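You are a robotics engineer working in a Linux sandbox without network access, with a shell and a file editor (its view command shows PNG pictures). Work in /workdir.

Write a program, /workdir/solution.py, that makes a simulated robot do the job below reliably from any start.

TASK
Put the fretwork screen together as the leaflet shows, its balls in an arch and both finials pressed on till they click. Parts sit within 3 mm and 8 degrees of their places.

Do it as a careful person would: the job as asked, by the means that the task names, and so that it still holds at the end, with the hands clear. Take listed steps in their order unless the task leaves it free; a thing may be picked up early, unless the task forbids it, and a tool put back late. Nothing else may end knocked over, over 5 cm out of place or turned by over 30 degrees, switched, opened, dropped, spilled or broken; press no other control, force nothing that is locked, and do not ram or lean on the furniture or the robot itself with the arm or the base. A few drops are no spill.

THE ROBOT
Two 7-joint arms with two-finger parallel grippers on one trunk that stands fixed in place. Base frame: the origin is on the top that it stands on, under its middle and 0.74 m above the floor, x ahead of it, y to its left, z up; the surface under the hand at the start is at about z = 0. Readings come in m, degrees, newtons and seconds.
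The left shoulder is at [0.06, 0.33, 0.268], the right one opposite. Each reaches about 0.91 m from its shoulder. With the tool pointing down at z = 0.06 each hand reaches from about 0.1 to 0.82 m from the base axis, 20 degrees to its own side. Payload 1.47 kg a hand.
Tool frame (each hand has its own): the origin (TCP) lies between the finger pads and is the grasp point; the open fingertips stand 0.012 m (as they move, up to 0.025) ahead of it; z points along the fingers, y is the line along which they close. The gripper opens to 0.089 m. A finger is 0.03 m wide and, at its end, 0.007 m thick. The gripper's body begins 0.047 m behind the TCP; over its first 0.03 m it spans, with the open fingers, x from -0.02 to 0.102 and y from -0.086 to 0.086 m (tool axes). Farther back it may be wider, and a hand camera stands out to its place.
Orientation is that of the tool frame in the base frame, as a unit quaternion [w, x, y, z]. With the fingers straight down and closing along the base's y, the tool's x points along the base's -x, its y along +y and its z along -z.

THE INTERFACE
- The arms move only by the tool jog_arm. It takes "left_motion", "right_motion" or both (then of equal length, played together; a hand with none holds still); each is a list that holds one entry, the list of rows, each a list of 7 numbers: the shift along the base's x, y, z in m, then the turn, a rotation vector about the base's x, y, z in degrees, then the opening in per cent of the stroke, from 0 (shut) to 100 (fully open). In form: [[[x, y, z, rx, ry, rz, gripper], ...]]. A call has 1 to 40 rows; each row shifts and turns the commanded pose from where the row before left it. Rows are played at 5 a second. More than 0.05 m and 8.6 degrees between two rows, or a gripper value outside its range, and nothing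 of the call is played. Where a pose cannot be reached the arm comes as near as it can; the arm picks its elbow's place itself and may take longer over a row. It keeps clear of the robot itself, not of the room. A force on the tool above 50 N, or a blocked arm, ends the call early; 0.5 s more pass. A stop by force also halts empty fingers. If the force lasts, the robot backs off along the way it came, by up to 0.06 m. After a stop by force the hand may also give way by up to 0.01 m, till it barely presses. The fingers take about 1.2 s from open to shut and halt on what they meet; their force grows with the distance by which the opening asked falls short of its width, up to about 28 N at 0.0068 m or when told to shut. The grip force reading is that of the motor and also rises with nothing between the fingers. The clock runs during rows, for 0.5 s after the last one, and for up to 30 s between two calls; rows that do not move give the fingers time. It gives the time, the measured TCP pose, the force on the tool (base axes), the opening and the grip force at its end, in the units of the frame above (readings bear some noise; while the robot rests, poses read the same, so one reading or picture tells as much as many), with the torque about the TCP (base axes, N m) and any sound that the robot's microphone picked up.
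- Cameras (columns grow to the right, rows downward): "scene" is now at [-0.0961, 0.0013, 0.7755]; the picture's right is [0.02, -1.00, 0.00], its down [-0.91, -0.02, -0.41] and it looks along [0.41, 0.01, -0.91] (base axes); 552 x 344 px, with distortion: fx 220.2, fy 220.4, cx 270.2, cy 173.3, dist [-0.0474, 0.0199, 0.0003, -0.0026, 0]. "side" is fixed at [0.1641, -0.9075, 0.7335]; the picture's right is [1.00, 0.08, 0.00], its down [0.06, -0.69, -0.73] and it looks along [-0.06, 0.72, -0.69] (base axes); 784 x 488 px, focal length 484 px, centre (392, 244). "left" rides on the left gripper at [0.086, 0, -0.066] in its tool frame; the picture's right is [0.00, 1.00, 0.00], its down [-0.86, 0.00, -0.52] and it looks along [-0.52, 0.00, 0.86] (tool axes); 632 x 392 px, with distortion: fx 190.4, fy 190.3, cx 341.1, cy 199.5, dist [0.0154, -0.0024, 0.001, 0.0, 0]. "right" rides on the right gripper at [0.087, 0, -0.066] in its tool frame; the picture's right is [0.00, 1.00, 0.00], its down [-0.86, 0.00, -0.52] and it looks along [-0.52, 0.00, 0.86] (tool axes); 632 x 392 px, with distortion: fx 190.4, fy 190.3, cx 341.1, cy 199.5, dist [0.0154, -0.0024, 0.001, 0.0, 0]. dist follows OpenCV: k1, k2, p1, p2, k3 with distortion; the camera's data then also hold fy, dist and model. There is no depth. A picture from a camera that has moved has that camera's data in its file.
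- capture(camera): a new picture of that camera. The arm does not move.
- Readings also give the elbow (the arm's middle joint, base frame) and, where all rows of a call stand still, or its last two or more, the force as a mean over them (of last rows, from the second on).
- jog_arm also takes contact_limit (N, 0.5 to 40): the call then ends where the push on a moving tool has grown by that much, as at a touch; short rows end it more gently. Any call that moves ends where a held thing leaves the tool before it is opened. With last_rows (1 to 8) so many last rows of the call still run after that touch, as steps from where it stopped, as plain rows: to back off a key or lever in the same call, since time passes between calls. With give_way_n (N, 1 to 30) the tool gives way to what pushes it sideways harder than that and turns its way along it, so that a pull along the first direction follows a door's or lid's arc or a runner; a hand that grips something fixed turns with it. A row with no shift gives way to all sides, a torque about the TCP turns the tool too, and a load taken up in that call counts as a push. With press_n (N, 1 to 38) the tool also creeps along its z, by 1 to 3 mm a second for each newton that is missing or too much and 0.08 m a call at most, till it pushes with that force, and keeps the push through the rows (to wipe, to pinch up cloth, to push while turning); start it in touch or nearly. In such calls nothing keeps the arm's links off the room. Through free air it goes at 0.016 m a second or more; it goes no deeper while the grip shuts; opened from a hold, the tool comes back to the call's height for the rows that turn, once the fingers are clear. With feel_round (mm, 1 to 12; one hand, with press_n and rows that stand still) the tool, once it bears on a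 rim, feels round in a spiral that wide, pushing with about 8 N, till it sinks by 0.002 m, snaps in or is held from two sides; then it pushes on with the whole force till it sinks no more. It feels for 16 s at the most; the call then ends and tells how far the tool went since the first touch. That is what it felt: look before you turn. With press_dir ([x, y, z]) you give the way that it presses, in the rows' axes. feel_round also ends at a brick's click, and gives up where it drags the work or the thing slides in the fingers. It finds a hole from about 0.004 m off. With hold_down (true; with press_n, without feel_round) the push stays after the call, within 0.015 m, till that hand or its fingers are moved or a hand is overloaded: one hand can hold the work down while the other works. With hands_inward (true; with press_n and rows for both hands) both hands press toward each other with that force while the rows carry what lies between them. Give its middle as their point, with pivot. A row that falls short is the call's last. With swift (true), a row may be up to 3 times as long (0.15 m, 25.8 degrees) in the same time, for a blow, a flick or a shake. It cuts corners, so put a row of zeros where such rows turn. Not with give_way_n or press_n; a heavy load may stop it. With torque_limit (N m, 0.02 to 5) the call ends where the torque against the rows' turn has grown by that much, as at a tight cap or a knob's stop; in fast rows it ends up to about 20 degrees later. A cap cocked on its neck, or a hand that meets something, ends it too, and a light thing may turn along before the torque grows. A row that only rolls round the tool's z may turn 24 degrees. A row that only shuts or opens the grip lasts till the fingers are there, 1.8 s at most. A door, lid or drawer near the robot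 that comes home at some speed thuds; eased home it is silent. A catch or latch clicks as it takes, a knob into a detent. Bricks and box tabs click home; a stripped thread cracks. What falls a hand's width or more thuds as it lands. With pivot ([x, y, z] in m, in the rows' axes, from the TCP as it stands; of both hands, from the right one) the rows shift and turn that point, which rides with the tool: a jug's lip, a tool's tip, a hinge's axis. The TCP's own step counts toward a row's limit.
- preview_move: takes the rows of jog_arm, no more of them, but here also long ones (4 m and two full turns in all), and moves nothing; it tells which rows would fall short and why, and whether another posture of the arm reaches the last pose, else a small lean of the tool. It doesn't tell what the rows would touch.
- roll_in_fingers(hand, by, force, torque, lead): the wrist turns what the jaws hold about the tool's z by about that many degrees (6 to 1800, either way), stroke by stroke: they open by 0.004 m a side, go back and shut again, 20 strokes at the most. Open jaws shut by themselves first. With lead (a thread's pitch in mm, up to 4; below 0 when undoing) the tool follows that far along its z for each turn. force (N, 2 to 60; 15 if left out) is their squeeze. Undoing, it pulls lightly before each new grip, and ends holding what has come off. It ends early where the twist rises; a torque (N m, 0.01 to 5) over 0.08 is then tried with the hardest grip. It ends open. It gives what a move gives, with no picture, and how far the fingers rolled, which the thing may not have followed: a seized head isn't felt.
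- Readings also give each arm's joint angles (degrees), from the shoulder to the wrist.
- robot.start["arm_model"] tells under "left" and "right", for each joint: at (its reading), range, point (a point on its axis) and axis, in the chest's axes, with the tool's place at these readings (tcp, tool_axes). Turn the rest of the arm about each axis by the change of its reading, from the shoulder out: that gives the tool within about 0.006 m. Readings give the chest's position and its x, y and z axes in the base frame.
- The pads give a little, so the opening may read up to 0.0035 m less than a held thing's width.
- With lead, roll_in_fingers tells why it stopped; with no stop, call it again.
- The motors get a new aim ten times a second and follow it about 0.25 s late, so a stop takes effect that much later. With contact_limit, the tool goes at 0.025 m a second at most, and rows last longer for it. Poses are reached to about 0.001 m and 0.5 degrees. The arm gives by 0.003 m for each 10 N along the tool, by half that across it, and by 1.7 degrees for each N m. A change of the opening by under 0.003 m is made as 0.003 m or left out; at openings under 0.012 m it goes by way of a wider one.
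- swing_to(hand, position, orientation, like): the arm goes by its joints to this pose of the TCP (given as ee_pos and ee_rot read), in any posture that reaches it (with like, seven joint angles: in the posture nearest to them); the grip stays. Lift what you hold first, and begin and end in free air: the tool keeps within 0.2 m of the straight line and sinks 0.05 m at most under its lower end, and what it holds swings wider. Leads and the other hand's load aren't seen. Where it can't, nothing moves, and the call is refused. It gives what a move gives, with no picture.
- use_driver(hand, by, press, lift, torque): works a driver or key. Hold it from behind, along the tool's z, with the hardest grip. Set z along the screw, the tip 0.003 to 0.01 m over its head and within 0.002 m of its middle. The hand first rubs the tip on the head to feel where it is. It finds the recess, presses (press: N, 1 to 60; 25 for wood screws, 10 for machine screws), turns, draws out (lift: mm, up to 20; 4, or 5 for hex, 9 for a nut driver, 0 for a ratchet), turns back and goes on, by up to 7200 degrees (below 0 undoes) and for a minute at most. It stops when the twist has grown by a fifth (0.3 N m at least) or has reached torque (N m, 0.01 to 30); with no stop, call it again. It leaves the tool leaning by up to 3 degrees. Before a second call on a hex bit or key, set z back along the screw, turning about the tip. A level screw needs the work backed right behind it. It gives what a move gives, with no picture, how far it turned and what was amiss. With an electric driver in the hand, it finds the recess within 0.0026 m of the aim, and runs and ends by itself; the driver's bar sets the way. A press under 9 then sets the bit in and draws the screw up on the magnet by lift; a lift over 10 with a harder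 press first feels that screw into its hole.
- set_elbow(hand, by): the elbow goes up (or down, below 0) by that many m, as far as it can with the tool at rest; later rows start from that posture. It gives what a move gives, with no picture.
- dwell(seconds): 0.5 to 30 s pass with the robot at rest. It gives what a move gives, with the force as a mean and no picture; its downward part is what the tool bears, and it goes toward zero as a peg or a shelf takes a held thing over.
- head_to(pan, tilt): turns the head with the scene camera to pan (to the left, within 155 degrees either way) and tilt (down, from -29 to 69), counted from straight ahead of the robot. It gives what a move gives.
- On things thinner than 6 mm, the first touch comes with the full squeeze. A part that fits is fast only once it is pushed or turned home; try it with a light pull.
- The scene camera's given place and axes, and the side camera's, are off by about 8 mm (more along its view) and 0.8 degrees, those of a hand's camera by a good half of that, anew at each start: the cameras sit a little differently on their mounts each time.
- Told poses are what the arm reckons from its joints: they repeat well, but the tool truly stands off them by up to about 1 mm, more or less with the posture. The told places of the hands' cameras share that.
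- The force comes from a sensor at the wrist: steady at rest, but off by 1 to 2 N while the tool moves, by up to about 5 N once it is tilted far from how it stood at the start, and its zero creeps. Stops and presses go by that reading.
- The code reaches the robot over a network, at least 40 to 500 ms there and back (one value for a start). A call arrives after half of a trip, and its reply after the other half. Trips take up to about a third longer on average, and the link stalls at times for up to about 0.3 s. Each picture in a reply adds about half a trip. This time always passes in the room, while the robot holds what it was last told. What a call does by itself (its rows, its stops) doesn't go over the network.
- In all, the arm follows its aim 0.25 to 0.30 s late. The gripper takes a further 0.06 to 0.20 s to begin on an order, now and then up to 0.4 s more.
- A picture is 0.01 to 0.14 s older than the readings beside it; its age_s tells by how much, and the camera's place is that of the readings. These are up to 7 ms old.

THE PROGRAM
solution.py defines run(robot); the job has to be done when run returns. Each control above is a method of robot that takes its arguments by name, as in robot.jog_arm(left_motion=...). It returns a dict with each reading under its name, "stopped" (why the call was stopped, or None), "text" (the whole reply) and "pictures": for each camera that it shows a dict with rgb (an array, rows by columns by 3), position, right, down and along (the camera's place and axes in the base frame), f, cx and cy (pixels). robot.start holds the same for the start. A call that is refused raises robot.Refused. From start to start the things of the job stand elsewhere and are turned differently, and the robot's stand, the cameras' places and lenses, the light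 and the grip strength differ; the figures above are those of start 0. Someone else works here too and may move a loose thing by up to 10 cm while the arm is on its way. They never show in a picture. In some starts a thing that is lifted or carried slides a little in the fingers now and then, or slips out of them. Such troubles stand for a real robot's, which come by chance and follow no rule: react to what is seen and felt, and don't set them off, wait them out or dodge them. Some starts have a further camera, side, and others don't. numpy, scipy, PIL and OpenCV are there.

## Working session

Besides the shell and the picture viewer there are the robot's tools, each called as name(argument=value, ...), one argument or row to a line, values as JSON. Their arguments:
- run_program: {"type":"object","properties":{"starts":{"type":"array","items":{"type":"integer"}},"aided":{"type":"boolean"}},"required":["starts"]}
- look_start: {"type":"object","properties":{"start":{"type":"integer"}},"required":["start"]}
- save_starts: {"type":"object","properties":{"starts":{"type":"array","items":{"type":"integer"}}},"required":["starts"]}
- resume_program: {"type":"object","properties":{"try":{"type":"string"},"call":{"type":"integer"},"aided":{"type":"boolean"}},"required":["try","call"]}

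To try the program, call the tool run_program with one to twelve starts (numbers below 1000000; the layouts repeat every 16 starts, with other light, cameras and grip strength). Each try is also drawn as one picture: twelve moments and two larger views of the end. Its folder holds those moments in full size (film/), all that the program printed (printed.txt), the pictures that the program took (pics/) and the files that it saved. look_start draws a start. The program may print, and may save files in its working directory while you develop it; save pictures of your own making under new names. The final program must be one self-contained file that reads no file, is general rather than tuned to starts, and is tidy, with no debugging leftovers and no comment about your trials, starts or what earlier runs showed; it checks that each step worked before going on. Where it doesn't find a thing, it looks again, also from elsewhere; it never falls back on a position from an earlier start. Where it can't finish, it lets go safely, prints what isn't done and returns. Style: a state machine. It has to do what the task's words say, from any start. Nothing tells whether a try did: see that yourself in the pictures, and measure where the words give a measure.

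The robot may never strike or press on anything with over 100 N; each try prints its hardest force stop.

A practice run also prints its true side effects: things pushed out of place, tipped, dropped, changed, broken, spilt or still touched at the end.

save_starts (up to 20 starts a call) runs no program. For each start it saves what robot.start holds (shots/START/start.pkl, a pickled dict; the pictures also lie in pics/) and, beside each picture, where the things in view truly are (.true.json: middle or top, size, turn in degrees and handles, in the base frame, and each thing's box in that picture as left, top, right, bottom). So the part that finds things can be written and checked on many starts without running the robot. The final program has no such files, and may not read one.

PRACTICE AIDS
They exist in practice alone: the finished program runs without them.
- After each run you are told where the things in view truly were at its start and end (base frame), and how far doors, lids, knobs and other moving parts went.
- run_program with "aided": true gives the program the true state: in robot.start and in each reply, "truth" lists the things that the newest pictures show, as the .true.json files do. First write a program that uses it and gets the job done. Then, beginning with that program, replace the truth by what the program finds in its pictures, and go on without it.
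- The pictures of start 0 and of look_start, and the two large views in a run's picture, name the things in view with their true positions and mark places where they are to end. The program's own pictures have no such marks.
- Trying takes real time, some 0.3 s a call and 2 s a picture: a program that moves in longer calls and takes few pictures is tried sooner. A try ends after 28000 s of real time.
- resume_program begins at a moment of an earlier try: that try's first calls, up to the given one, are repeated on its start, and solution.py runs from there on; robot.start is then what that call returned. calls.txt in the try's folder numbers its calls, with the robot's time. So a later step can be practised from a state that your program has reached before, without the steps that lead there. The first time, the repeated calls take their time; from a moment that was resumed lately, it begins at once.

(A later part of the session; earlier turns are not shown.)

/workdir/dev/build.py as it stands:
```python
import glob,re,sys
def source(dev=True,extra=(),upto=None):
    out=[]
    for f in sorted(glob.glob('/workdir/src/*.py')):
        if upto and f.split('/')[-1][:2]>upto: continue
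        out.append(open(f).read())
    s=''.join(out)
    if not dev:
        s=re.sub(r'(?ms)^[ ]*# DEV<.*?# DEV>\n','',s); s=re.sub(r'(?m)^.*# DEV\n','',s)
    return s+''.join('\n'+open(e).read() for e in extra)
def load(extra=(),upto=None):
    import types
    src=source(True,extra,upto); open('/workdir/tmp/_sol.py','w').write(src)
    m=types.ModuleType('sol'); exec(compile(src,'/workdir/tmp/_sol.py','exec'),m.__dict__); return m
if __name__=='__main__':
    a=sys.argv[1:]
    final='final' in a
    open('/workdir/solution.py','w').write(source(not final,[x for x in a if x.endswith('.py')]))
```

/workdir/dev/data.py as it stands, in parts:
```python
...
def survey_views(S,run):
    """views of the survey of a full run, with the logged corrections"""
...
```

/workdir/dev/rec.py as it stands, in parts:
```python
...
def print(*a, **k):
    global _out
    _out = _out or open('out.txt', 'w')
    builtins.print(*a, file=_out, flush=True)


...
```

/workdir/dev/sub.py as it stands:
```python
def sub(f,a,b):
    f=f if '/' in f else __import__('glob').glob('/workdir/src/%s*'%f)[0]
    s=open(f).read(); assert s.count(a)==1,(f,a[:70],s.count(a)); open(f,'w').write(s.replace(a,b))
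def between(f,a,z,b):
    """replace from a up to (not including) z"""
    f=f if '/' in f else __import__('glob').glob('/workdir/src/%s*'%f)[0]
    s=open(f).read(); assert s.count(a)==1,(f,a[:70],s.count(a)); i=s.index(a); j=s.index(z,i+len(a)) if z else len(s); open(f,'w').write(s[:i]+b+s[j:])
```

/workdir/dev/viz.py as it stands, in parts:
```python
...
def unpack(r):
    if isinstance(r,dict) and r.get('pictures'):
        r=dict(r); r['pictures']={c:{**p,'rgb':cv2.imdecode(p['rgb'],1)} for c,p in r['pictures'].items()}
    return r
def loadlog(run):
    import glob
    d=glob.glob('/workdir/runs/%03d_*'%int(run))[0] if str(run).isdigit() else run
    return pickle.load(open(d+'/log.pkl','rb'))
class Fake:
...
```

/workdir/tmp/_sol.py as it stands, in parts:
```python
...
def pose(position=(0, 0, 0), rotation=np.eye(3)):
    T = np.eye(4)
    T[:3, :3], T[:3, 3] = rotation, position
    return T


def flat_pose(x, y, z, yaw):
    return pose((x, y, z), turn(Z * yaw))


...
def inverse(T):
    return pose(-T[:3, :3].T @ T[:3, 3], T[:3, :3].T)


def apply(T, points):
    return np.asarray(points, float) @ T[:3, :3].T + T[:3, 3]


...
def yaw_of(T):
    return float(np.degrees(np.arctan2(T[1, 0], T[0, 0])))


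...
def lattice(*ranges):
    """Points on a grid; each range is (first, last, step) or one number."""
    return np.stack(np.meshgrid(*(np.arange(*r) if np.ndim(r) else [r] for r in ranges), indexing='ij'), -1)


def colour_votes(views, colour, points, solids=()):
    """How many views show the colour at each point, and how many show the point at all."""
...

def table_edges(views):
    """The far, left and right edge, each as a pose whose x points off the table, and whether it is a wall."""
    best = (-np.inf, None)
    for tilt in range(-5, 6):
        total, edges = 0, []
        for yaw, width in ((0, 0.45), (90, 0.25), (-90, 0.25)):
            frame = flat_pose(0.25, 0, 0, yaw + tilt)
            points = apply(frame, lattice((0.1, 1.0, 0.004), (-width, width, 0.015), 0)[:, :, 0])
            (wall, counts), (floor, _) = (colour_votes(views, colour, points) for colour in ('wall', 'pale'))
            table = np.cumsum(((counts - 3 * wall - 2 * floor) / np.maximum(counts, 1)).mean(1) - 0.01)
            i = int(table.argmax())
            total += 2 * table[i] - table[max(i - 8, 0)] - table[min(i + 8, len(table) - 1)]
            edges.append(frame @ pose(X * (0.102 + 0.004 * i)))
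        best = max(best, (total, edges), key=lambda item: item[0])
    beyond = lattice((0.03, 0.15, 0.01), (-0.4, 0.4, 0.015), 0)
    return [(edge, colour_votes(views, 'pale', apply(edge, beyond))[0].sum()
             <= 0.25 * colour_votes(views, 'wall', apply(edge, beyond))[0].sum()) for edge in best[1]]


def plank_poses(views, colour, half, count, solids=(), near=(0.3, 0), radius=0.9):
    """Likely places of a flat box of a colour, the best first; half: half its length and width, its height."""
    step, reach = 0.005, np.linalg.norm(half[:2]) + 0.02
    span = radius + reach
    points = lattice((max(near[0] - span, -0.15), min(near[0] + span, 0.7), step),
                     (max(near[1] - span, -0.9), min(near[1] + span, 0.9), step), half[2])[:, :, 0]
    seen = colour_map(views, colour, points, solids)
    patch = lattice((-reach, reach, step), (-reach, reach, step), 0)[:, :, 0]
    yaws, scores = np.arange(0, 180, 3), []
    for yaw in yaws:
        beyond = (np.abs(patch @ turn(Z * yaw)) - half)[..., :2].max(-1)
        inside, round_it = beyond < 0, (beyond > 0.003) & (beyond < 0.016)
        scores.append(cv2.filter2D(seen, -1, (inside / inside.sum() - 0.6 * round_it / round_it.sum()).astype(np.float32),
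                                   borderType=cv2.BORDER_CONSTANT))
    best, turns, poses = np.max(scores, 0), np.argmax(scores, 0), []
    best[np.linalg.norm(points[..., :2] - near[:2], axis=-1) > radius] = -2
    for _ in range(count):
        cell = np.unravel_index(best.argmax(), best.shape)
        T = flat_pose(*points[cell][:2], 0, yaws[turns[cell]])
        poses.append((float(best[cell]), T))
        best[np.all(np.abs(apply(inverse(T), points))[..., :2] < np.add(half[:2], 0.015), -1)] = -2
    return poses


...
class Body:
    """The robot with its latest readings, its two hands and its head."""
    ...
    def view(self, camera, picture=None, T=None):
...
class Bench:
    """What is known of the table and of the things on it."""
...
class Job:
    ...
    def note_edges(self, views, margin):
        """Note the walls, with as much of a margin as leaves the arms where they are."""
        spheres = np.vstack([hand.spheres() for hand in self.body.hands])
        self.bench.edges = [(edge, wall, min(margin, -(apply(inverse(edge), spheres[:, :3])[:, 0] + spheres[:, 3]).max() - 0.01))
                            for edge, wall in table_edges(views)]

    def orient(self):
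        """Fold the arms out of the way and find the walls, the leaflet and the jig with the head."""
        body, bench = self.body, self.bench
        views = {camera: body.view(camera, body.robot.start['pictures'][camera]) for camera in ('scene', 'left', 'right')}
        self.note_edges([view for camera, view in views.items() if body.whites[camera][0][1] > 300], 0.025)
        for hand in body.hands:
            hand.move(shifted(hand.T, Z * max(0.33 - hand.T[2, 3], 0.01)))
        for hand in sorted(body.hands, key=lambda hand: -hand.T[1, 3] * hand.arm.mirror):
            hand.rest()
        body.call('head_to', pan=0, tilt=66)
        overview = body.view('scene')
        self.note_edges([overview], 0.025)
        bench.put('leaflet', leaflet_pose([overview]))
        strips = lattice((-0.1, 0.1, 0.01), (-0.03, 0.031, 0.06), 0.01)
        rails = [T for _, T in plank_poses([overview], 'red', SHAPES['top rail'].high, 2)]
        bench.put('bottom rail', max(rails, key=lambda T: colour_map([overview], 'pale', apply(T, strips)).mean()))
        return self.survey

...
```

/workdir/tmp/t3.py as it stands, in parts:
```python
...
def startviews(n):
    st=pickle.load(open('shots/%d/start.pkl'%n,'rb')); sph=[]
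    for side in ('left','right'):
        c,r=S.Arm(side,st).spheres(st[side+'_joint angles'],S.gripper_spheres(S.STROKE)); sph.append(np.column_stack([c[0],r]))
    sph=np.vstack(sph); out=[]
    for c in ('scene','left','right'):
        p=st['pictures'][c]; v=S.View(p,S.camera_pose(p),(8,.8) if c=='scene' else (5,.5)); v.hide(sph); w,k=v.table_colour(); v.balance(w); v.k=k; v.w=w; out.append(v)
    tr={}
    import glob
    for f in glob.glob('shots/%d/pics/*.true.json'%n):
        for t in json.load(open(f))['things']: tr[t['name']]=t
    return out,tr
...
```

```bash
cd /workdir/dev; grep -n "def survey_views" -A22 *.py | head -40; cat > /tmp/t.py <<'EOF'
import sys,glob; sys.path.insert(0,'/workdir/dev')
import build
from state import *
S=build.load()
np.set_printoptions(suppress=True,precision=3,linewidth=200)
b,head,views,truth=survey_views(S,'/workdir/runs/030_start44')
print(len(views)); print({c:[(w.round(3).tolist(),n) for w,n in v] for c,v in b.whites.items()})
print('head',[(e[:2,3],w) for e,w in S.table_edges([head])])
print('hands',[(e[:2,3],w) for e,w in S.table_edges(views)])
ims=[]
for v in [head]+views[7:]:
    m=np.dstack([v.masks['wall'],v.masks['pale'],v.masks['red']]).astype(float)/S.STEPS*255
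    im=np.hstack([v.rgb[...,::-1],m.astype(np.uint8)]); ims.append(cv2.resize(im,(632,196),interpolation=cv2.INTER_AREA))
while len(ims)%2: ims.append(ims[0]*0)
cv2.imwrite('/workdir/tmp/o.png',np.vstack([np.hstack(ims[i:i+2]) for i in range(0,len(ims),2)]))
EOF
python3 /tmp/t.py
```

```text
data.py:79:def survey_views(S,run):
data.py-80-    """views of the survey of a full run, with the logged corrections"""
data.py-81-    log=loadlog(run); bench=S.Bench(); b=S.Body(Fake(log),bench); views=[]; truth={}
data.py-82-    for c in ('scene','left','right'): b.view(c,b.robot.start['pictures'][c])
data.py-83-    for x in log:
data.py-84-        if x[0]=='note' and x[1][0]=='correction': b.hands[x[1][1]=='right'].correction=x[1][2]; b.hands[x[1][1]=='right'].wobble=(.6,.1)
data.py-85-    for t in b.robot.start.get('truth',[]): truth[(t['name'],tuple(np.round(t['centre'],2)))]=t
data.py-86-    for n,kw,r in log[1:]:
data.py-87-        if n=='note':
data.py-88-            if kw[0] in('fit','surveyed'): break
data.py-89-            continue
data.py-90-        if isinstance(r,str): continue
data.py-91-        for t in r.get('truth',[]) or []: truth[(t['name'],tuple(np.round(t['centre'],2)))]=t
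data.py-92-        if n=='capture':
data.py-93-            c=kw['camera']; pic=unpack(r)['pictures'][c]
data.py-94-            if c=='scene': head=b.view(c,pic)
data.py-95-            else:
data.py-96-                h=b.hands[c=='right']; b.robot.capture=lambda camera:{'pictures':{camera:pic}}; views.append(h.look())
data.py-97-        else: b.readings.update(r)
data.py-98-    return b,head,views,list(truth.values())
17
{'scene': [([0.08299999684095383, 0.19300000369548798], 2502), ([0.07400000095367432, 0.17599999904632568], 2325)], 'left': [([0.06700000166893005, 0.17499999701976776], 1125), ([0.054999999701976776, 0.14800000190734863], 1785), ([0.05000000074505806, 0.1420000046491623], 1274), ([0.061000000685453415, 0.16599999368190765], 1588), ([0.054999999701976776, 0.1469999998807907], 1798), ([0.0949999988079071, 0.257999986410141], 1564), ([0.05999999865889549, 0.17100000381469727], 1487), ([0.07199999690055847, 0.20399999618530273], 2016), ([0.10700000077486038, 0.30799999833106995], 1352), ([0.0560000017285347, 0.15399999916553497], 1114), ([0.05900000035762787, 0.15199999511241913], 2059)], 'right': [([0.0860000029206276, 0.1889999955892563], 1083), ([0.10599999874830246, 0.24400000274181366], 1927), ([0.07599999755620956, 0.16899999976158142], 1431), ([0.07400000095367432, 0.15800000727176666], 1474), ([0.08799999952316284, 0.20399999618530273], 2406), ([0.07400000095367432, 0.16200000047683716], 1036), ([0.07400000095367432, 0.164000004529953], 1239), ([0.0820000022649765, 0.17599999904632568], 1882)]}
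head [(array([0.636, 0.   ]), np.True_), (array([0.25 , 0.494]), np.True_), (array([ 0.25, -0.81]), np.False_)]
hands [(array([0.628, 0.   ]), np.True_), (array([0.25 , 0.354]), np.False_), (array([ 0.25 , -0.802]), np.False_)]
```

View /workdir/tmp/o.png

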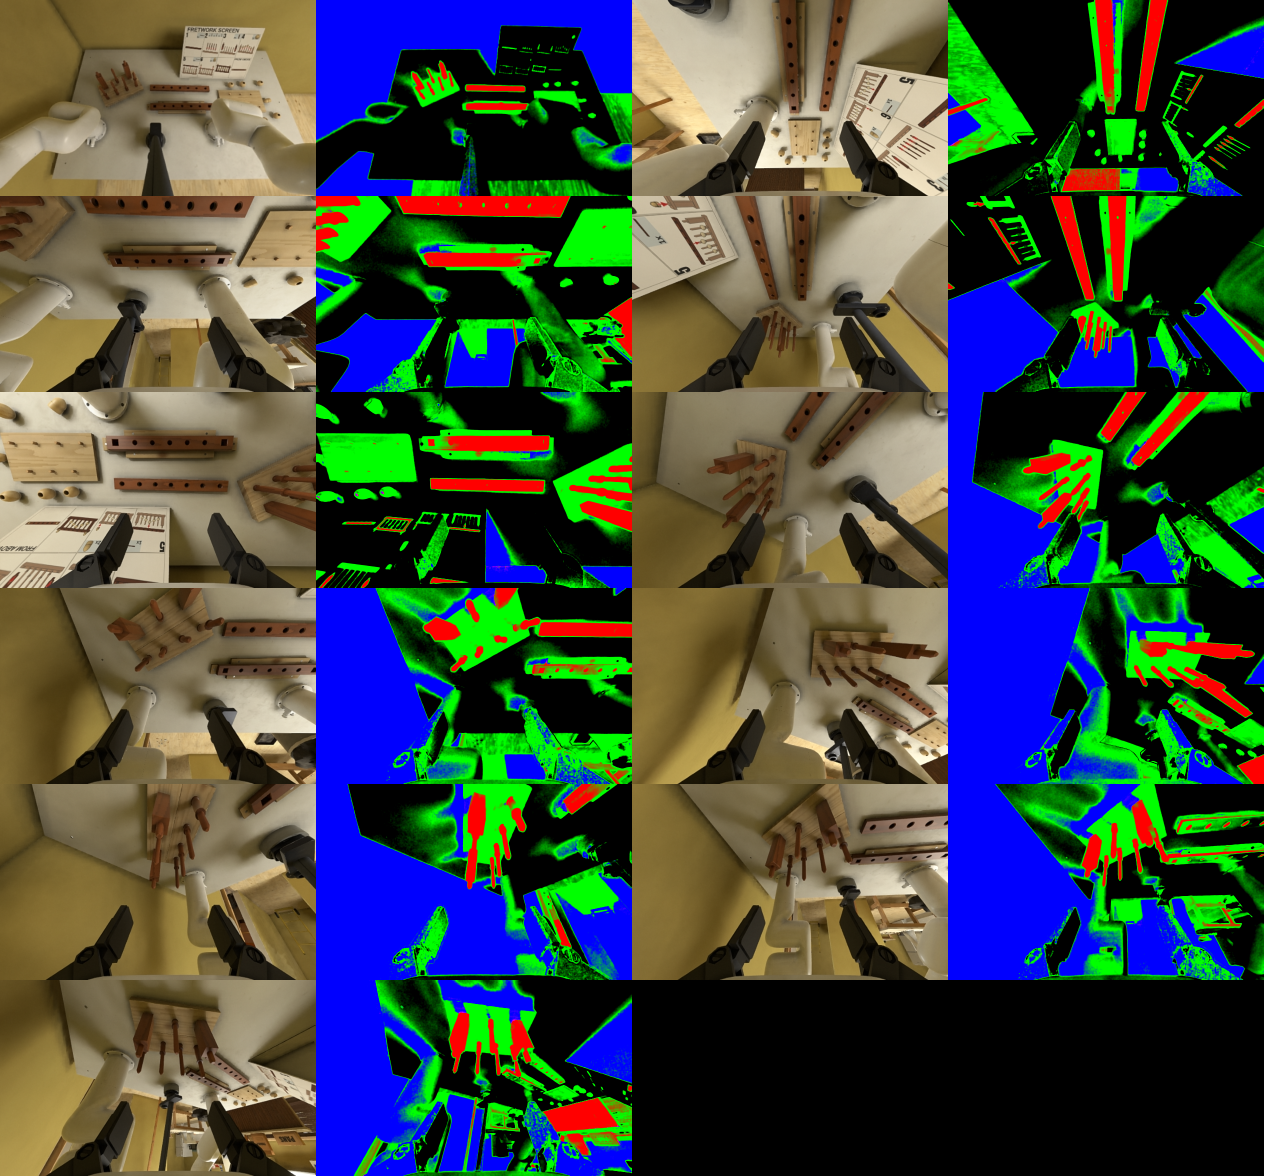

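```bash
cd /workdir/dev; cat > edges.py <<'EOF'
import sys,glob; sys.path.insert(0,'/workdir/dev')
import build
from state import *
S=build.load()
np.set_printoptions(suppress=True,precision=2,linewidth=200)
LEFT=[.65,.6,.5,.6,.5,.5,.5,.8,.7,.55,.6,.5,.5,.5,.6,.8]
def head_views(d):
    log=loadlog(d); b=S.Body(Fake(log),S.Bench())
    first={c:b.view(c,b.robot.start['pictures'][c]) for c in ('scene','left','right')}
    first=[v for c,v in first.items() if b.whites[c][0][1]>300]
    for n,kw,r in log[1:]:
        if n=='note' or isinstance(r,str): continue
        if n=='capture': return first,b.view('scene',unpack(r)['pictures']['scene'])
        b.readings.update(r)
seen=set()
for d in sorted(glob.glob('/workdir/runs/02[2-9]_start*')+glob.glob('/workdir/runs/03*_start*'),reverse=True):
    n=int(d.split('start')[1])
    if n in seen: continue
    try: first,head=head_views(d)
    except Exception as e: continue
    seen.add(n); L=LEFT[n%16]; out=[]
    for vs in (first,[head]):
        E=S.table_edges(vs); out.append('%s %s'%((1000*np.array([E[0][0][0,3]-.63,E[1][0][1,3]-L,E[2][0][1,3]-(L-1.3)])).round().astype(int),''.join('W' if w else '-' for e,w in E)))
    pts=S.lattice((0,.5,.015),(.35,L-.01,.02),0)[:,:,0]
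    (wall,c),(fl,_)=(S.colour_votes([head],k,pts) for k in ('wall','pale'))
    print(n,*out,((c-3*wall-2*fl)/np.maximum(c,1)).mean(0)[:12])
EOF
python3 edges.py
```

```text
50 [ -2 -22   2] WW- [-14 -22   2] WW- [ 0.46  0.59  0.58  0.58  0.55  0.51  0.51 -1.06]
49 [ -6 -18 -18] WW- [ -6 -22 -14] WW- [0.2  0.2  0.19 0.09 0.35 0.29 0.35 0.34 0.36 0.37 0.38 0.36]
48 [-6 -4 -8] WW- [22 -4 -4] WW- [0.26 0.31 0.24 0.15 0.17 0.27 0.24 0.12 0.36 0.35 0.27 0.28]
47 [ -6 -10  -6] WW- [  -6 -410   -6] W-W [ 0.53  0.58  0.1  -0.12 -0.    0.07  0.03 -0.01 -0.14 -0.16 -0.17 -0.17]
46 [-6  2 -2] WW- [ -2  -2 -14] WW- [-0.1  -0.06  0.05  0.02  0.1   0.3   0.27  0.3   0.2   0.12  0.17  0.19]
45 [-6 22 -2] WW- [-18  10  18] WW- [0.35 0.24 0.42 0.48 0.5  0.54 0.53 0.49]
44 [-2 -2 -6] WW- [  6  -6 -10] WW- [0.25 0.28 0.29 0.37 0.43 0.44 0.43 0.41]
43 [ 2 14 -2] WW- [14 14 18] WWW [0.21 0.13 0.15 0.19 0.46 0.48 0.48 0.43]
42 [-10 -10  -6] WW- [ -6 -14  -2] WW- [ 0.08  0.05  0.01  0.12  0.13  0.11  0.05  0.04 -0.06  0.16  0.21  0.23]
41 [ -2 -24   0] WW- [  2 -24   0] WW- [ 0.16  0.25  0.1   0.23  0.4   0.36  0.44  0.4   0.41 -0.51]
40 [  2   2 -14] WW- [ 30  14 -18] WW- [ 0.46  0.28  0.15 -0.03  0.04  0.21  0.14  0.06  0.13  0.22  0.17  0.18]
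39 [ 10  -6 -10] WW- [ 14 -18 -10] WW- [0.61 0.56 0.33 0.34 0.32 0.43 0.36 0.34 0.28 0.33 0.21 0.16]
31 [10  6 -6] WW- [ 22   2 -10] WWW [ 0.5   0.57  0.27 -0.14 -0.16 -0.08 -0.06 -0.04 -0.13 -0.21 -0.09 -0.09]
3 [-2 30 -2] WW- [ 2 26 10] WW- [0.23 0.2  0.28 0.43 0.37 0.3  0.36 0.38 0.23 0.37 0.39 0.43]
25 [ 2 -4 -4] WW- [ 2 -8 -4] WWW [0.21 0.19 0.24 0.01 0.27 0.24 0.25 0.25 0.22 0.18]
24 [ 2 -2  2] WW- [ 6 -2  2] WW- [ 0.4   0.16  0.06 -0.05  0.18  0.18  0.09  0.05  0.18  0.2   0.2   0.32]
22 [ -6 -14  -2] WW- [  6 -18 -26] WWW [ 0.32  0.29  0.28  0.26  0.32  0.28  0.22 -0.84]
20 [  6 -22  -2] WW- [  6 -18  -6] WW- [ 0.25  0.27  0.37  0.33  0.48  0.43  0.46 -1.05]
18 [-2  2 -2] WW- [-18  -2   2] WWW [0.42 0.43 0.59 0.59 0.56 0.56 0.53 0.52]
16 [-2  8 12] WW- [-2  4 16] WW- [0.19 0.32 0.25 0.2  0.12 0.18 0.27 0.16 0.31 0.33 0.36 0.31]
13 [-2 10  2] WW- [ 14   6 -14] WW- [0.09 0.2  0.28 0.34 0.37 0.38 0.32 0.28]
8 [ -2  -2 -10] WW- [ 10   2 -10] WW- [ 0.36  0.14  0.05 -0.09  0.13  0.16  0.06  0.07  0.22  0.22  0.14  0.32]
5 [-10   2  -6] WW- [-10  -6 -18] WW- [0.23 0.2  0.42 0.44 0.45 0.45 0.44 0.36]
15 [ 2  2 10] WW- [6 6 6] WWW [ 0.53  0.59  0.52 -0.04 -0.07 -0.03  0.04 -0.04 -0.07 -0.22 -0.21 -0.15]
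12 [18 38 -6] WW- [18 38 10] WWW [0.38 0.41 0.34 0.49 0.41 0.53 0.5  0.48]
11 [-2  2 10] WW- [-2  2 18] WW- [0.13 0.21 0.11 0.09 0.36 0.35 0.46 0.42]
10 [-6 -2  2] WW- [ 2  2 30] WW- [ 0.11  0.1  -0.04  0.19  0.09  0.09  0.08 -0.07  0.    0.09  0.14  0.18]
14 [ 10 -14 -10] WW- [ 10 -14 -22] WW- [-0.16  0.07  0.07  0.03  0.27  0.32  0.28  0.19  0.19  0.2   0.28  0.35]
1 [-10  -6  -2] WW- [-14 -10  -2] WW- [-0.01  0.21  0.24  0.05  0.33  0.35  0.44  0.49  0.48  0.48  0.47  0.44]
2 [-2 18 -2] WW- [ 2 14 14] WW- [0.33 0.37 0.32 0.52 0.5  0.49 0.47 0.41]
9 [10 -4  4] WW- [ 26   0 -12] WWW [0.21 0.21 0.23 0.05 0.   0.11 0.19 0.14 0.16 0.06]
7 [-2 -2 10] WWW [10  6  6] WWW [0.5  0.59 0.55 0.32 0.32 0.36 0.45 0.39 0.3  0.33 0.34 0.21]
6 [ 6 18 -2] WW- [  6  14 -10] WWW [0.34 0.53 0.48 0.57 0.54 0.53 0.52 0.47]
4 [-2 -6 -2] WW- [-2 -6 -2] WWW [0.33 0.23 0.38 0.36 0.43 0.41 0.35 0.09]
0 [-2 -4 -4] WW- [22 -4 -4] WW- [0.2  0.25 0.25 0.18 0.11 0.13 0.25 0.14 0.33 0.29 0.32 0.26]
```

```bash
cd /workdir/dev; cat > /tmp/e.py <<'EOF'
from sub import *
between('40','def table_edges(views):','def plank_poses','''def table_edges(views, known=()):
    """The far, left and right edge, each as a pose whose x points off the table, and whether it is a wall.

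    An edge is where the table's colour ends, both sharply and for good; if the edges are roughly known, near these."""
    best = (-np.inf, None)
    for tilt in range(-5, 6):
        total, edges = 0, []
        for (yaw, width), rough in itertools.zip_longest(((0, 0.45), (90, 0.35), (-90, 0.35)), known):
            frame = flat_pose(0.25, 0, 0, yaw + tilt)
            points = apply(frame, lattice((0.1, 1.1, 0.004), (-width, width, 0.015), 0)[:, :, 0])
            (table, counts), (wall, _) = (colour_votes(views, colour, points) for colour in ('plain', 'wall'))
            profile = ((table - wall) / np.maximum(counts, 1)).sum(1) / (np.count_nonzero(counts, 1) + 8)
            drops = sum(np.convolve(profile, np.repeat([-1, 1], n) / n, 'same') for n in (3, 25))
            if rough is not None:
                drops[np.abs(apply(inverse(rough), points.mean(1))[:, 0]) > 0.06] = -np.inf
            total += drops.max()
            edges.append(frame @ pose(X * (0.098 + 0.004 * drops.argmax())))
        best = max(best, (total, edges), key=lambda item: item[0])
    beyond = lattice((0.03, 0.15, 0.01), (-0.4, 0.4, 0.015), 0)
    return [(edge, colour_votes(views, 'pale', apply(edge, beyond))[0].sum()
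             <= 0.25 * colour_votes(views, 'wall', apply(edge, beyond))[0].sum()) for edge in best[1]]


''')
EOF
python3 - < /tmp/e.py; cat > edges.py <<'EOF'
import sys,glob; sys.path.insert(0,'/workdir/dev')
import build
from state import *
S=build.load()
np.set_printoptions(suppress=True,precision=2,linewidth=200)
LEFT=[.65,.6,.5,.6,.5,.5,.5,.8,.7,.55,.6,.5,.5,.5,.6,.8]
def head_views(d):
    log=loadlog(d); b=S.Body(Fake(log),S.Bench())
    first={c:b.view(c,b.robot.start['pictures'][c]) for c in ('scene','left','right')}
    first=[v for c,v in first.items() if b.whites[c][0][1]>300]
    for n,kw,r in log[1:]:
        if n=='note' or isinstance(r,str): continue
        if n=='capture': return first,b.view('scene',unpack(r)['pictures']['scene'])
        b.readings.update(r)
def show(E,L): return '%-16s %s t%+d'%((1000*np.array([E[0][0][0,3]-.63,E[1][0][1,3]-L,E[2][0][1,3]-(L-1.3)])).round().astype(int),''.join('W' if w else '-' for e,w in E),round(S.yaw_of(E[0][0])))
seen=set()
for d in sorted(glob.glob('/workdir/runs/02[2-9]_start*')+glob.glob('/workdir/runs/03*_start*'),reverse=True):
    n=int(d.split('start')[1])
    if n in seen or (len(sys.argv)>2 and n%2!=int(sys.argv[2])): continue
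    try: first,head=head_views(d)
    except Exception as e: continue
    seen.add(n); L=LEFT[n%16]; out=[show(S.table_edges(vs),L) for vs in (first,[head],first+[head])]
    if len(sys.argv)>1:
        try:
            views=survey_views(S,d)[2]; out+=[show(S.table_edges(views),L),show(S.table_edges(views,[e for e,_ in S.table_edges(first+[head])]),L)]
        except Exception as e: out+=[repr(e)[:40]]
    print('%2d'%n,' | '.join(out),flush=True)
EOF
python3 edges.py 1 0 > /tmp/a.txt & python3 edges.py 1 1 > /tmp/b.txt; wait; cat /tmp/a.txt /tmp/b.txt
```

```text
50 [ -6 -18   2]    WW- t-1 | [-10 -18   2]    WW- t-1 | [-10 -18   2]    WW- t-1 | [-2 -2 -6]       WW- t+0 | [-2 -2 -6]       WW- t+0
48 [-6  0 -8]       WW- t+0 | [22  0  0]       WW- t-1 | [-6  0 -4]       WW- t+0 | [-2  0 -4]       WW- t+0 | [-2  0 -4]       WW- t+0
46 [-6  6 -2]       WW- t-1 | [ -2  -2 -14]    WW- t+0 | [-6  6 -6]       WW- t-1 | [-2 -2 -6]       WW- t+0 | [-2 -2 -6]       WW- t+0
44 [ 2 -2 -6]       WW- t+0 | [  6  -2 -10]    WW- t+0 | [  2  -2 -10]    WW- t+0 | [-2 -2 -2]       WW- t+0 | [-2 -2 -2]       WW- t+0
42 [-6  6 -6]       WW- t+1 | [ -2 -10  -2]    WW- t+1 | [-6 -6 -6]       WW- t+0 | [ 2  2 -6]       WW- t+0 | [ 2  2 -6]       WW- t+0
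40 [  2   2 -14]    WW- t+0 | [ 26  18 -18]    WW- t+1 | [  6  18 -18]    WW- t+1 | [ 2  2 -6]       WW- t+0 | [ 2  2 -6]       WW- t+0
24 [ 6 -2  2]       WW- t+0 | [ 6 -2  2]       WW- t+1 | [ 2 -2  2]       WW- t+0 | [ 2  2 -6]       WW- t+0 | [ 2  2 -6]       WW- t+0
22 [ -2 -14  -2]    WW- t+0 | [  6 -14 -26]    WWW t+1 | [  2 -14 -26]    WW- t+1 | [-2  2 -6]       WW- t+0 | [-2  2 -6]       WW- t+0
20 [  6 -22  -2]    WW- t+0 | [  6 -18 -10]    WW- t+0 | [  6 -18  -2]    WW- t+0 | [-2  2 -6]       WW- t+0 | [-2  2 -6]       WW- t+0
18 [2 6 2]          WW- t-1 | [-18  -2   2]    WWW t-1 | [-14   2   2]    WW- t-1 | [-2 -2 -2]       WW- t+0 | [-2 -2 -2]       WW- t+0
16 [-2 12 16]       WW- t-1 | [-2  8 12]       WW- t+0 | [-2  8 12]       WW- t+0 | [ 2  0 -4]       WW- t+0 | [ 2  0 -4]       WW- t+0
 8 [ -2   2 -10]    WW- t+0 | [ 14   2 -14]    WW- t+0 | [ -2   2 -14]    WW- t+0 | [ 2 -2 -6]       WW- t+0 | [ 2 -2 -6]       WW- t+0
12 [18 38 -6]       WW- t+1 | [22 38 10]       WWW t+1 | [22 38 -6]       WW- t+1 | [ 2  2 -2]       WW- t+0 | [ 2  2 -2]       WW- t+0
10 [-2  2  2]       WW- t+0 | [10  6 26]       WW- t+0 | [ 6  2 26]       WW- t+0 | [ 2  2 -6]       WW- t+0 | [ 2  2 -6]       WW- t+0
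14 [ 10 -14 -10]    WW- t+0 | [ 14 -14 -26]    WWW t+1 | [ 10 -14 -26]    WW- t+0 | [-2  2 -6]       WW- t+0 | [-2  2 -6]       WW- t+0
 2 [ 2 22 -6]       WW- t+1 | [ 2 18 14]       WW- t+1 | [ 2 18 -6]       WW- t+1 | [-2  2 -2]       WW- t+0 | [-2  2 -2]       WW- t+0
 6 [10 18 -2]       WW- t+0 | [ 10  14 -10]    WWW t+0 | [10 18 -6]       WW- t+0 | [ 2  2 -6]       WW- t+0 | [ 2  2 -6]       WW- t+0
 4 [-2 -2 -2]       WW- t-1 | [-2 -6 -2]       WWW t-1 | [-2 -2 -2]       WWW t-1 | [ 2 -2 -6]       WW- t+0 | [ 2 -2 -6]       WW- t+0
 0 [-6  0 -4]       WW- t+0 | [22  0 -4]       WW- t+0 | [22  0 -4]       WW- t+0 | [ 2  0 -4]       WW- t+0 | [ 2  0 -4]       WW- t+0
49 [ -6 -14 -14]    WW- t+0 | [ -6 -18 -14]    WW- t+0 | [ -6 -14 -14]    WW- t+0 | [-2 -2 -6]       WW- t+0 | [-2 -2 -6]       WW- t+0
47 [ -6 -10 -10]    WW- t+1 | [ -6 -22  -6]    WWW t+1 | [ -6 -10  -6]    WW- t+1 | [ 2  2 -2]       WW- t+0 | [ 2  2 -2]       WW- t+0
45 [-2 22 -2]       WW- t+0 | [-18  14  18]    WW- t+0 | [-14  18  -2]    WW- t+0 | [-2  2 -2]       WW- t+0 | [-2  2 -2]       WW- t+0
43 [ 6 14 -6]       WW- t+1 | [14 18 18]       WWW t+1 | [10 18 -2]       WW- t+0 | [-2 -2 -2]       WW- t+0 | [-2 -2 -2]       WW- t+0
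41 [ -2 -24   0]    WW- t+0 | [  2 -20   0]    WW- t+0 | [ -2 -24   0]    WW- t+0 | [-2  0 -4]       WW- t+0 | [-2  0 -4]       WW- t+0
39 [ 14  -2 -10]    WW- t+0 | [ 14 -18 -14]    WW- t+0 | [ 14  -2 -14]    WW- t+0 | [ 2  2 -2]       WW- t+0 | [ 2  2 -2]       WW- t+0
31 [ 6 10 -6]       WW- t+0 | [310   2 -10]    WWW t+0 | [ 22   6 -10]    WW- t+0 | [-2  2 -2]       WW- t+0 | [-2  2 -2]       WW- t+0
 3 [ 2 30 -2]       WW- t-1 | [ 2 26 10]       WW- t+0 | [-2 30 -2]       WW- t-1 | [ 2  2 -6]       WW- t+0 | [ 2  2 -6]       WW- t+0
25 [ 2 -4 -4]       WW- t+0 | [ 6 -4 -4]       WWW t+0 | [ 6 -4 -4]       WW- t+0 | [ 2  0 -8]       WW- t+0 | [ 2  0 -8]       WW- t+0
13 [-2 10  2]       WW- t+0 | [ 18  10 -14]    WW- t+0 | [14 10  2]       WW- t+0 | [-2 -2 -2]       WW- t+0 | [-2 -2 -2]       WW- t+0
 5 [ 2  2 -6]       WW- t+0 | [ -6  -2 -22]    WW- t+1 | [-10   2 -10]    WW- t+0 | [-2 -2 -6]       WW- t+0 | [-2 -2 -6]       WW- t+0
15 [6 6 6]          WW- t+0 | [286  10   6]    WWW t+0 | [6 6 6]          WW- t+0 | [ 2  2 -6]       WW- t+0 | [ 2  2 -6]       WW- t+0
11 [-2  6 14]       WW- t+0 | [-2  6 18]       WW- t+0 | [-2  6 14]       WW- t+0 | [-2  2 -2]       WW- t+0 | [-2  2 -2]       WW- t+0
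 1 [-6 -2 -2]       WW- t+0 | [-14  -6  -2]    WW- t-1 | [-10  -6  -2]    WW- t-1 | [-2 -2 -6]       WW- t+0 | [-2 -2 -6]       WW- t+0
 9 [6 0 4]          WW- t+0 | [ 30   0 -16]    WWW t+0 | [30  0  4]       WW- t+0 | [-2  0 -4]       WW- t+0 | [-2  0 -4]       WW- t+0
 7 [330  -2  10]    WWW t+0 | [258   6   2]    WWW t+1 | [258   2   6]    WWW t+1 | [ 2  2 -2]       WW- t+0 | [198   2  -2]    WW- t+0
```

```bash
cd /workdir/dev; cat > edges2.py <<'EOF'
import sys,glob; sys.path.insert(0,'/workdir/dev')
import build
from state import *
S=build.load()
exec(open('edges.py').read().split('seen=set()')[0].split('S=build.load()')[1])
import os
cache='/workdir/tmp/edgeprof.pkl'
if not os.path.exists(cache):
    data=[]; seen=set()
    def prof(views):
        out=[]
        for yaw,width in ((0,.45),(90,.35),(-90,.35)):
            points=S.apply(S.flat_pose(.25,0,0,yaw),S.lattice((0.1, 1.1, 0.004), (-width, width, 0.015), 0)[:, :, 0])
            (table, counts), (wall, _) = (S.colour_votes(views, colour, points) for colour in ('plain', 'wall'))
            out.append([(v/np.maximum(counts,1)).sum(1)/(np.count_nonzero(counts,1)+8) for v in (table,wall)])
        return out
    for d in sorted(glob.glob('/workdir/runs/02[2-9]_start*')+glob.glob('/workdir/runs/03*_start*'),reverse=True):
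        n=int(d.split('start')[1])
        if n in seen: continue
        try: first,head=head_views(d)
        except Exception as e: continue
        seen.add(n)
        data+=[(n,'first',prof(first)),(n,'head',prof([head])),(n,'both',prof(first+[head])),(n,'hands',prof(survey_views(S,d)[2]))]
    for d in glob.glob('/workdir/shots/*'):
        n=int(d.split('/')[-1])
        if n in seen: continue
        st=pickle.load(open(d+'/start.pkl','rb'))
        class R: start=st
        b=S.Body(R,S.Bench()); first={c:b.view(c,st['pictures'][c]) for c in ('scene','left','right')}
        data.append((n,'first',prof([v for c,v in first.items() if b.whites[c][0][1]>300])))
    pickle.dump(data,open(cache,'wb'))
data=pickle.load(open(cache,'rb'))
for ns in ((3,25),(4,25),(3,12,40)):
  for lam in (0,.02,.04,.06,.1):
    res={}
    for n,tag,P in data:
        L=LEFT[n%16]
        for k,((table,wall),true) in enumerate(zip(P,(.38,L,1.3-L))):
            drops=sum(np.convolve(table-wall,np.repeat([-1,1],m)/m,'same') for m in ns)*2/len(ns)-lam*np.cumsum(wall)
            at=.098+.004*np.arange(len(drops)); near=np.abs(at-true)<.045
            res.setdefault((tag,k),[]).append((round(float(drops[near].max()-drops[np.abs(at-true)>.06].max()),2),n))
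    print(ns,lam,' '.join('%s%d:%s'%(t[0],k,min(v)[0]) for (t,k),v in res.items()))
EOF
python3 edges2.py
```

```text
(3, 25) 0 f0:-0.01 f1:0.89 f2:0.68 h0:-0.41 h1:1.22 h2:1.11 b0:-0.1 b1:1.15 b2:0.88 h0:0.6 h1:1.34 h2:0.49
(3, 25) 0.02 f0:0.46 f1:1.07 f2:0.75 h0:0.04 h1:1.35 h2:1.19 b0:0.37 b1:1.31 b2:0.88 h0:0.71 h1:1.32 h2:0.51
(3, 25) 0.04 f0:0.43 f1:1.19 f2:0.8 h0:0.45 h1:1.38 h2:1.2 b0:0.49 b1:1.43 b2:0.88 h0:0.73 h1:1.31 h2:0.52
(3, 25) 0.06 f0:0.39 f1:1.18 f2:0.85 h0:0.85 h1:1.37 h2:1.2 b0:0.46 b1:1.48 b2:0.87 h0:0.7 h1:1.3 h2:0.43
(3, 25) 0.1 f0:0.34 f1:1.13 f2:0.87 h0:0.92 h1:1.35 h2:1.18 b0:0.41 b1:1.42 b2:0.87 h0:0.49 h1:1.27 h2:0.25
(4, 25) 0 f0:-0.01 f1:0.95 f2:0.72 h0:-0.47 h1:1.28 h2:1.14 b0:-0.11 b1:1.27 b2:0.92 h0:0.63 h1:1.45 h2:0.55
(4, 25) 0.02 f0:0.54 f1:1.12 f2:0.8 h0:-0.06 h1:1.4 h2:1.23 b0:0.36 b1:1.41 b2:0.93 h0:0.74 h1:1.43 h2:0.57
(4, 25) 0.04 f0:0.51 f1:1.21 f2:0.85 h0:0.36 h1:1.46 h2:1.3 b0:0.57 b1:1.48 b2:0.92 h0:0.77 h1:1.42 h2:0.57
(4, 25) 0.06 f0:0.48 f1:1.18 f2:0.9 h0:0.76 h1:1.45 h2:1.29 b0:0.54 b1:1.55 b2:0.92 h0:0.7 h1:1.41 h2:0.48
(4, 25) 0.1 f0:0.41 f1:1.12 f2:0.89 h0:0.97 h1:1.43 h2:1.27 b0:0.49 b1:1.53 b2:0.92 h0:0.49 h1:1.39 h2:0.29
(3, 12, 40) 0 f0:-0.02 f1:1.07 f2:0.66 h0:-0.43 h1:1.08 h2:1.17 b0:-0.14 b1:1.08 b2:0.95 h0:0.64 h1:1.45 h2:0.58
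(3, 12, 40) 0.02 f0:0.53 f1:1.16 f2:0.74 h0:0.02 h1:1.15 h2:1.26 b0:0.33 b1:1.15 b2:0.96 h0:0.75 h1:1.46 h2:0.6
(3, 12, 40) 0.04 f0:0.5 f1:1.2 f2:0.79 h0:0.42 h1:1.22 h2:1.35 b0:0.56 b1:1.22 b2:0.96 h0:0.78 h1:1.45 h2:0.62
(3, 12, 40) 0.06 f0:0.47 f1:1.22 f2:0.84 h0:0.83 h1:1.29 h2:1.36 b0:0.53 b1:1.29 b2:0.96 h0:0.75 h1:1.43 h2:0.56
(3, 12, 40) 0.1 f0:0.41 f1:1.16 f2:0.89 h0:0.9 h1:1.28 h2:1.34 b0:0.48 b1:1.43 b2:0.95 h0:0.57 h1:1.41 h2:0.36
```

```bash
cd /workdir/dev; cat > /tmp/e.py <<'EOF'
from sub import *
between('40','def table_edges(views, known=()):','        best = max(best, (total, edges)','''def table_edges(views):
    """The far, left and right edge, each as a pose whose x points off the table, and whether it is a wall.

    An edge is where the table's colour ends, both sharply and for good, with little wall before it."""
    best = (-np.inf, None)
    for tilt in range(-5, 6):
        total, edges = 0, []
        for yaw, width in ((0, 0.45), (90, 0.35), (-90, 0.35)):
            frame = flat_pose(0.25, 0, 0, yaw + tilt)
            points = apply(frame, lattice((0.1, 1.1, 0.004), (-width, width, 0.015), 0)[:, :, 0])
            table, wall = ((votes / np.maximum(counts, 1)).sum(1) / (np.count_nonzero(counts, 1) + 8)
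                           for votes, counts in (colour_votes(views, colour, points) for colour in ('plain', 'wall')))
            drops = sum(np.convolve(table - wall, np.repeat([-1, 1], n) / n, 'same') for n in (4, 25)) - 0.045 * np.cumsum(wall)
            total += drops.max()
            edges.append(frame @ pose(X * (0.098 + 0.004 * drops.argmax())))
''')
sub('80',"""        views = {camera: body.view(camera, body.robot.start['pictures'][camera]) for camera in ('scene', 'left', 'right')}
        self.note_edges([view for camera, view in views.items() if body.whites[camera][0][1] > 300], 0.025)
""","""        views = {camera: body.view(camera, body.robot.start['pictures'][camera]) for camera in ('scene', 'left', 'right')}
        views = [view for camera, view in views.items() if body.whites[camera][0][1] > 300]
        self.note_edges(views, 0.025)
""")
sub('80',"self.note_edges([overview], 0.025)","self.note_edges(views + [overview], 0.025)")
sub('/workdir/dev/edges.py',",show(S.table_edges(views,[e for e,_ in S.table_edges(first+[head])]),L)","")
EOF
python3 - < /tmp/e.py; python3 edges.py 1 0 > /tmp/a.txt & python3 edges.py 1 1 > /tmp/b.txt; wait; cat /tmp/a.txt /tmp/b.txt | awk -F'|' '{print $1"|"$3"|"$4}'
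```

```text
50 [ -6 -18   2]    WW- t-1 | [-10 -18   2]    WW- t-1 | [-2 -2 -6]       WW- t+0
48 [-6  0 -8]       WW- t+0 | [-6  0 -4]       WW- t+0 | [-2  0 -4]       WW- t+0
46 [-6  6 -2]       WW- t-1 | [-6  6 -6]       WW- t-1 | [-2 -2 -6]       WW- t+0
44 [ 2 -2 -6]       WW- t+0 | [ 2 -2 -6]       WW- t+0 | [-2 -2 -2]       WW- t+0
42 [-10  -2  -6]    WW- t+0 | [-2 -6 -6]       WW- t+1 | [ 2  2 -6]       WW- t+0
40 [  2   2 -14]    WW- t+0 | [  6  18 -18]    WW- t+1 | [ 2  2 -6]       WW- t+0
24 [ 2 -2  2]       WW- t+0 | [ 2 -2  2]       WW- t+0 | [ 2  2 -6]       WW- t+0
22 [ -2 -14  -2]    WW- t+0 | [  2 -14  -2]    WW- t+1 | [-2  2 -6]       WW- t+0
20 [  2 -22  -2]    WW- t+0 | [  6 -18  -2]    WW- t+0 | [-2  2 -6]       WW- t+0
18 [-6  6  2]       WW- t-1 | [-14   2   2]    WW- t-1 | [-2 -2 -2]       WW- t+0
16 [-2 12 16]       WW- t-1 | [-2  8 12]       WW- t+0 | [ 2  0 -4]       WW- t+0
 8 [ -2   2 -10]    WW- t+0 | [  2   2 -10]    WW- t+0 | [ 2 -2 -6]       WW- t+0
12 [18 38 -6]       WW- t+1 | [18 38 -2]       WW- t+1 | [-2  2 -6]       WW- t+0
10 [-2 -2  2]       WW- t+0 | [ 6  2 26]       WW- t+0 | [ 2  2 -6]       WW- t+0
14 [ 10 -14 -10]    WW- t+0 | [ 10 -14 -18]    WW- t+0 | [-2  2 -6]       WW- t+0
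 2 [ 2 18 -6]       WW- t+1 | [ 2 18 -2]       WW- t+1 | [-2  2 -2]       WW- t+0
 6 [10 18 -2]       WW- t+0 | [10 14 -6]       WW- t+0 | [ 2  2 -6]       WW- t+0
 4 [-6 -2 -2]       WW- t-1 | [-2 -2 -2]       WWW t-1 | [-2 -2 -6]       WW- t+0
 0 [-6  0 -4]       WW- t+0 | [-6  0 -4]       WW- t+0 | [ 2  0 -4]       WW- t+0
49 [ -6 -14 -14]    WW- t+0 | [ -6 -14 -14]    WW- t+0 | [-2 -2 -6]       WW- t+0
47 [ -2 -10 -10]    WW- t+1 | [ -6 -14  -6]    WW- t+0 | [ 2  2 -2]       WW- t+0
45 [-6 26  2]       WW- t-1 | [-22  22   6]    WW- t-2 | [-2  2 -2]       WW- t+0
43 [ 2 18 -2]       WW- t+0 | [ 6 18 -2]       WW- t+0 | [-2 -2 -2]       WW- t+0
41 [ -2 -24   0]    WW- t+0 | [ -2 -24   0]    WW- t+0 | [-2  0 -4]       WW- t+0
39 [ 10  -2 -10]    WW- t+0 | [ 10  -6 -14]    WW- t+0 | [-2  2 -2]       WW- t+0
31 [ 6  6 -6]       WW- t+0 | [ 18   6 -10]    WW- t+0 | [-2 -2 -2]       WW- t+0
 3 [-2 30 -2]       WW- t-1 | [ 2 30  6]       WW- t+0 | [ 2  2 -6]       WW- t+0
25 [ 2 -4 -4]       WW- t+0 | [ 6 -4 -4]       WW- t+0 | [ 2  0 -8]       WW- t+0
13 [-2 10  2]       WW- t+0 | [10 10  2]       WW- t+0 | [-2 -2 -6]       WW- t+0
 5 [ 2  2 -6]       WW- t+0 | [ -6  -2 -14]    WW- t+1 | [-2 -2 -6]       WW- t+0
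15 [6 6 6]          WW- t+0 | [6 6 6]          WW- t+0 | [ 2  2 -6]       WW- t+0
11 [-2  6 14]       WW- t+0 | [-2  6 14]       WW- t+0 | [-2  2 -6]       WW- t+0
 1 [-10  -6  -2]    WW- t-1 | [-10  -6  -2]    WW- t-1 | [ -2  -2 -10]    WW- t+0
 9 [ 6 -4  4]       WW- t+0 | [26  0  0]       WW- t+0 | [-2  0 -4]       WW- t+0
 7 [-2 -2 10]       WWW t+0 | [ 2 -2 10]       WWW t+0 | [-2  2 -2]       WW- t+0
```

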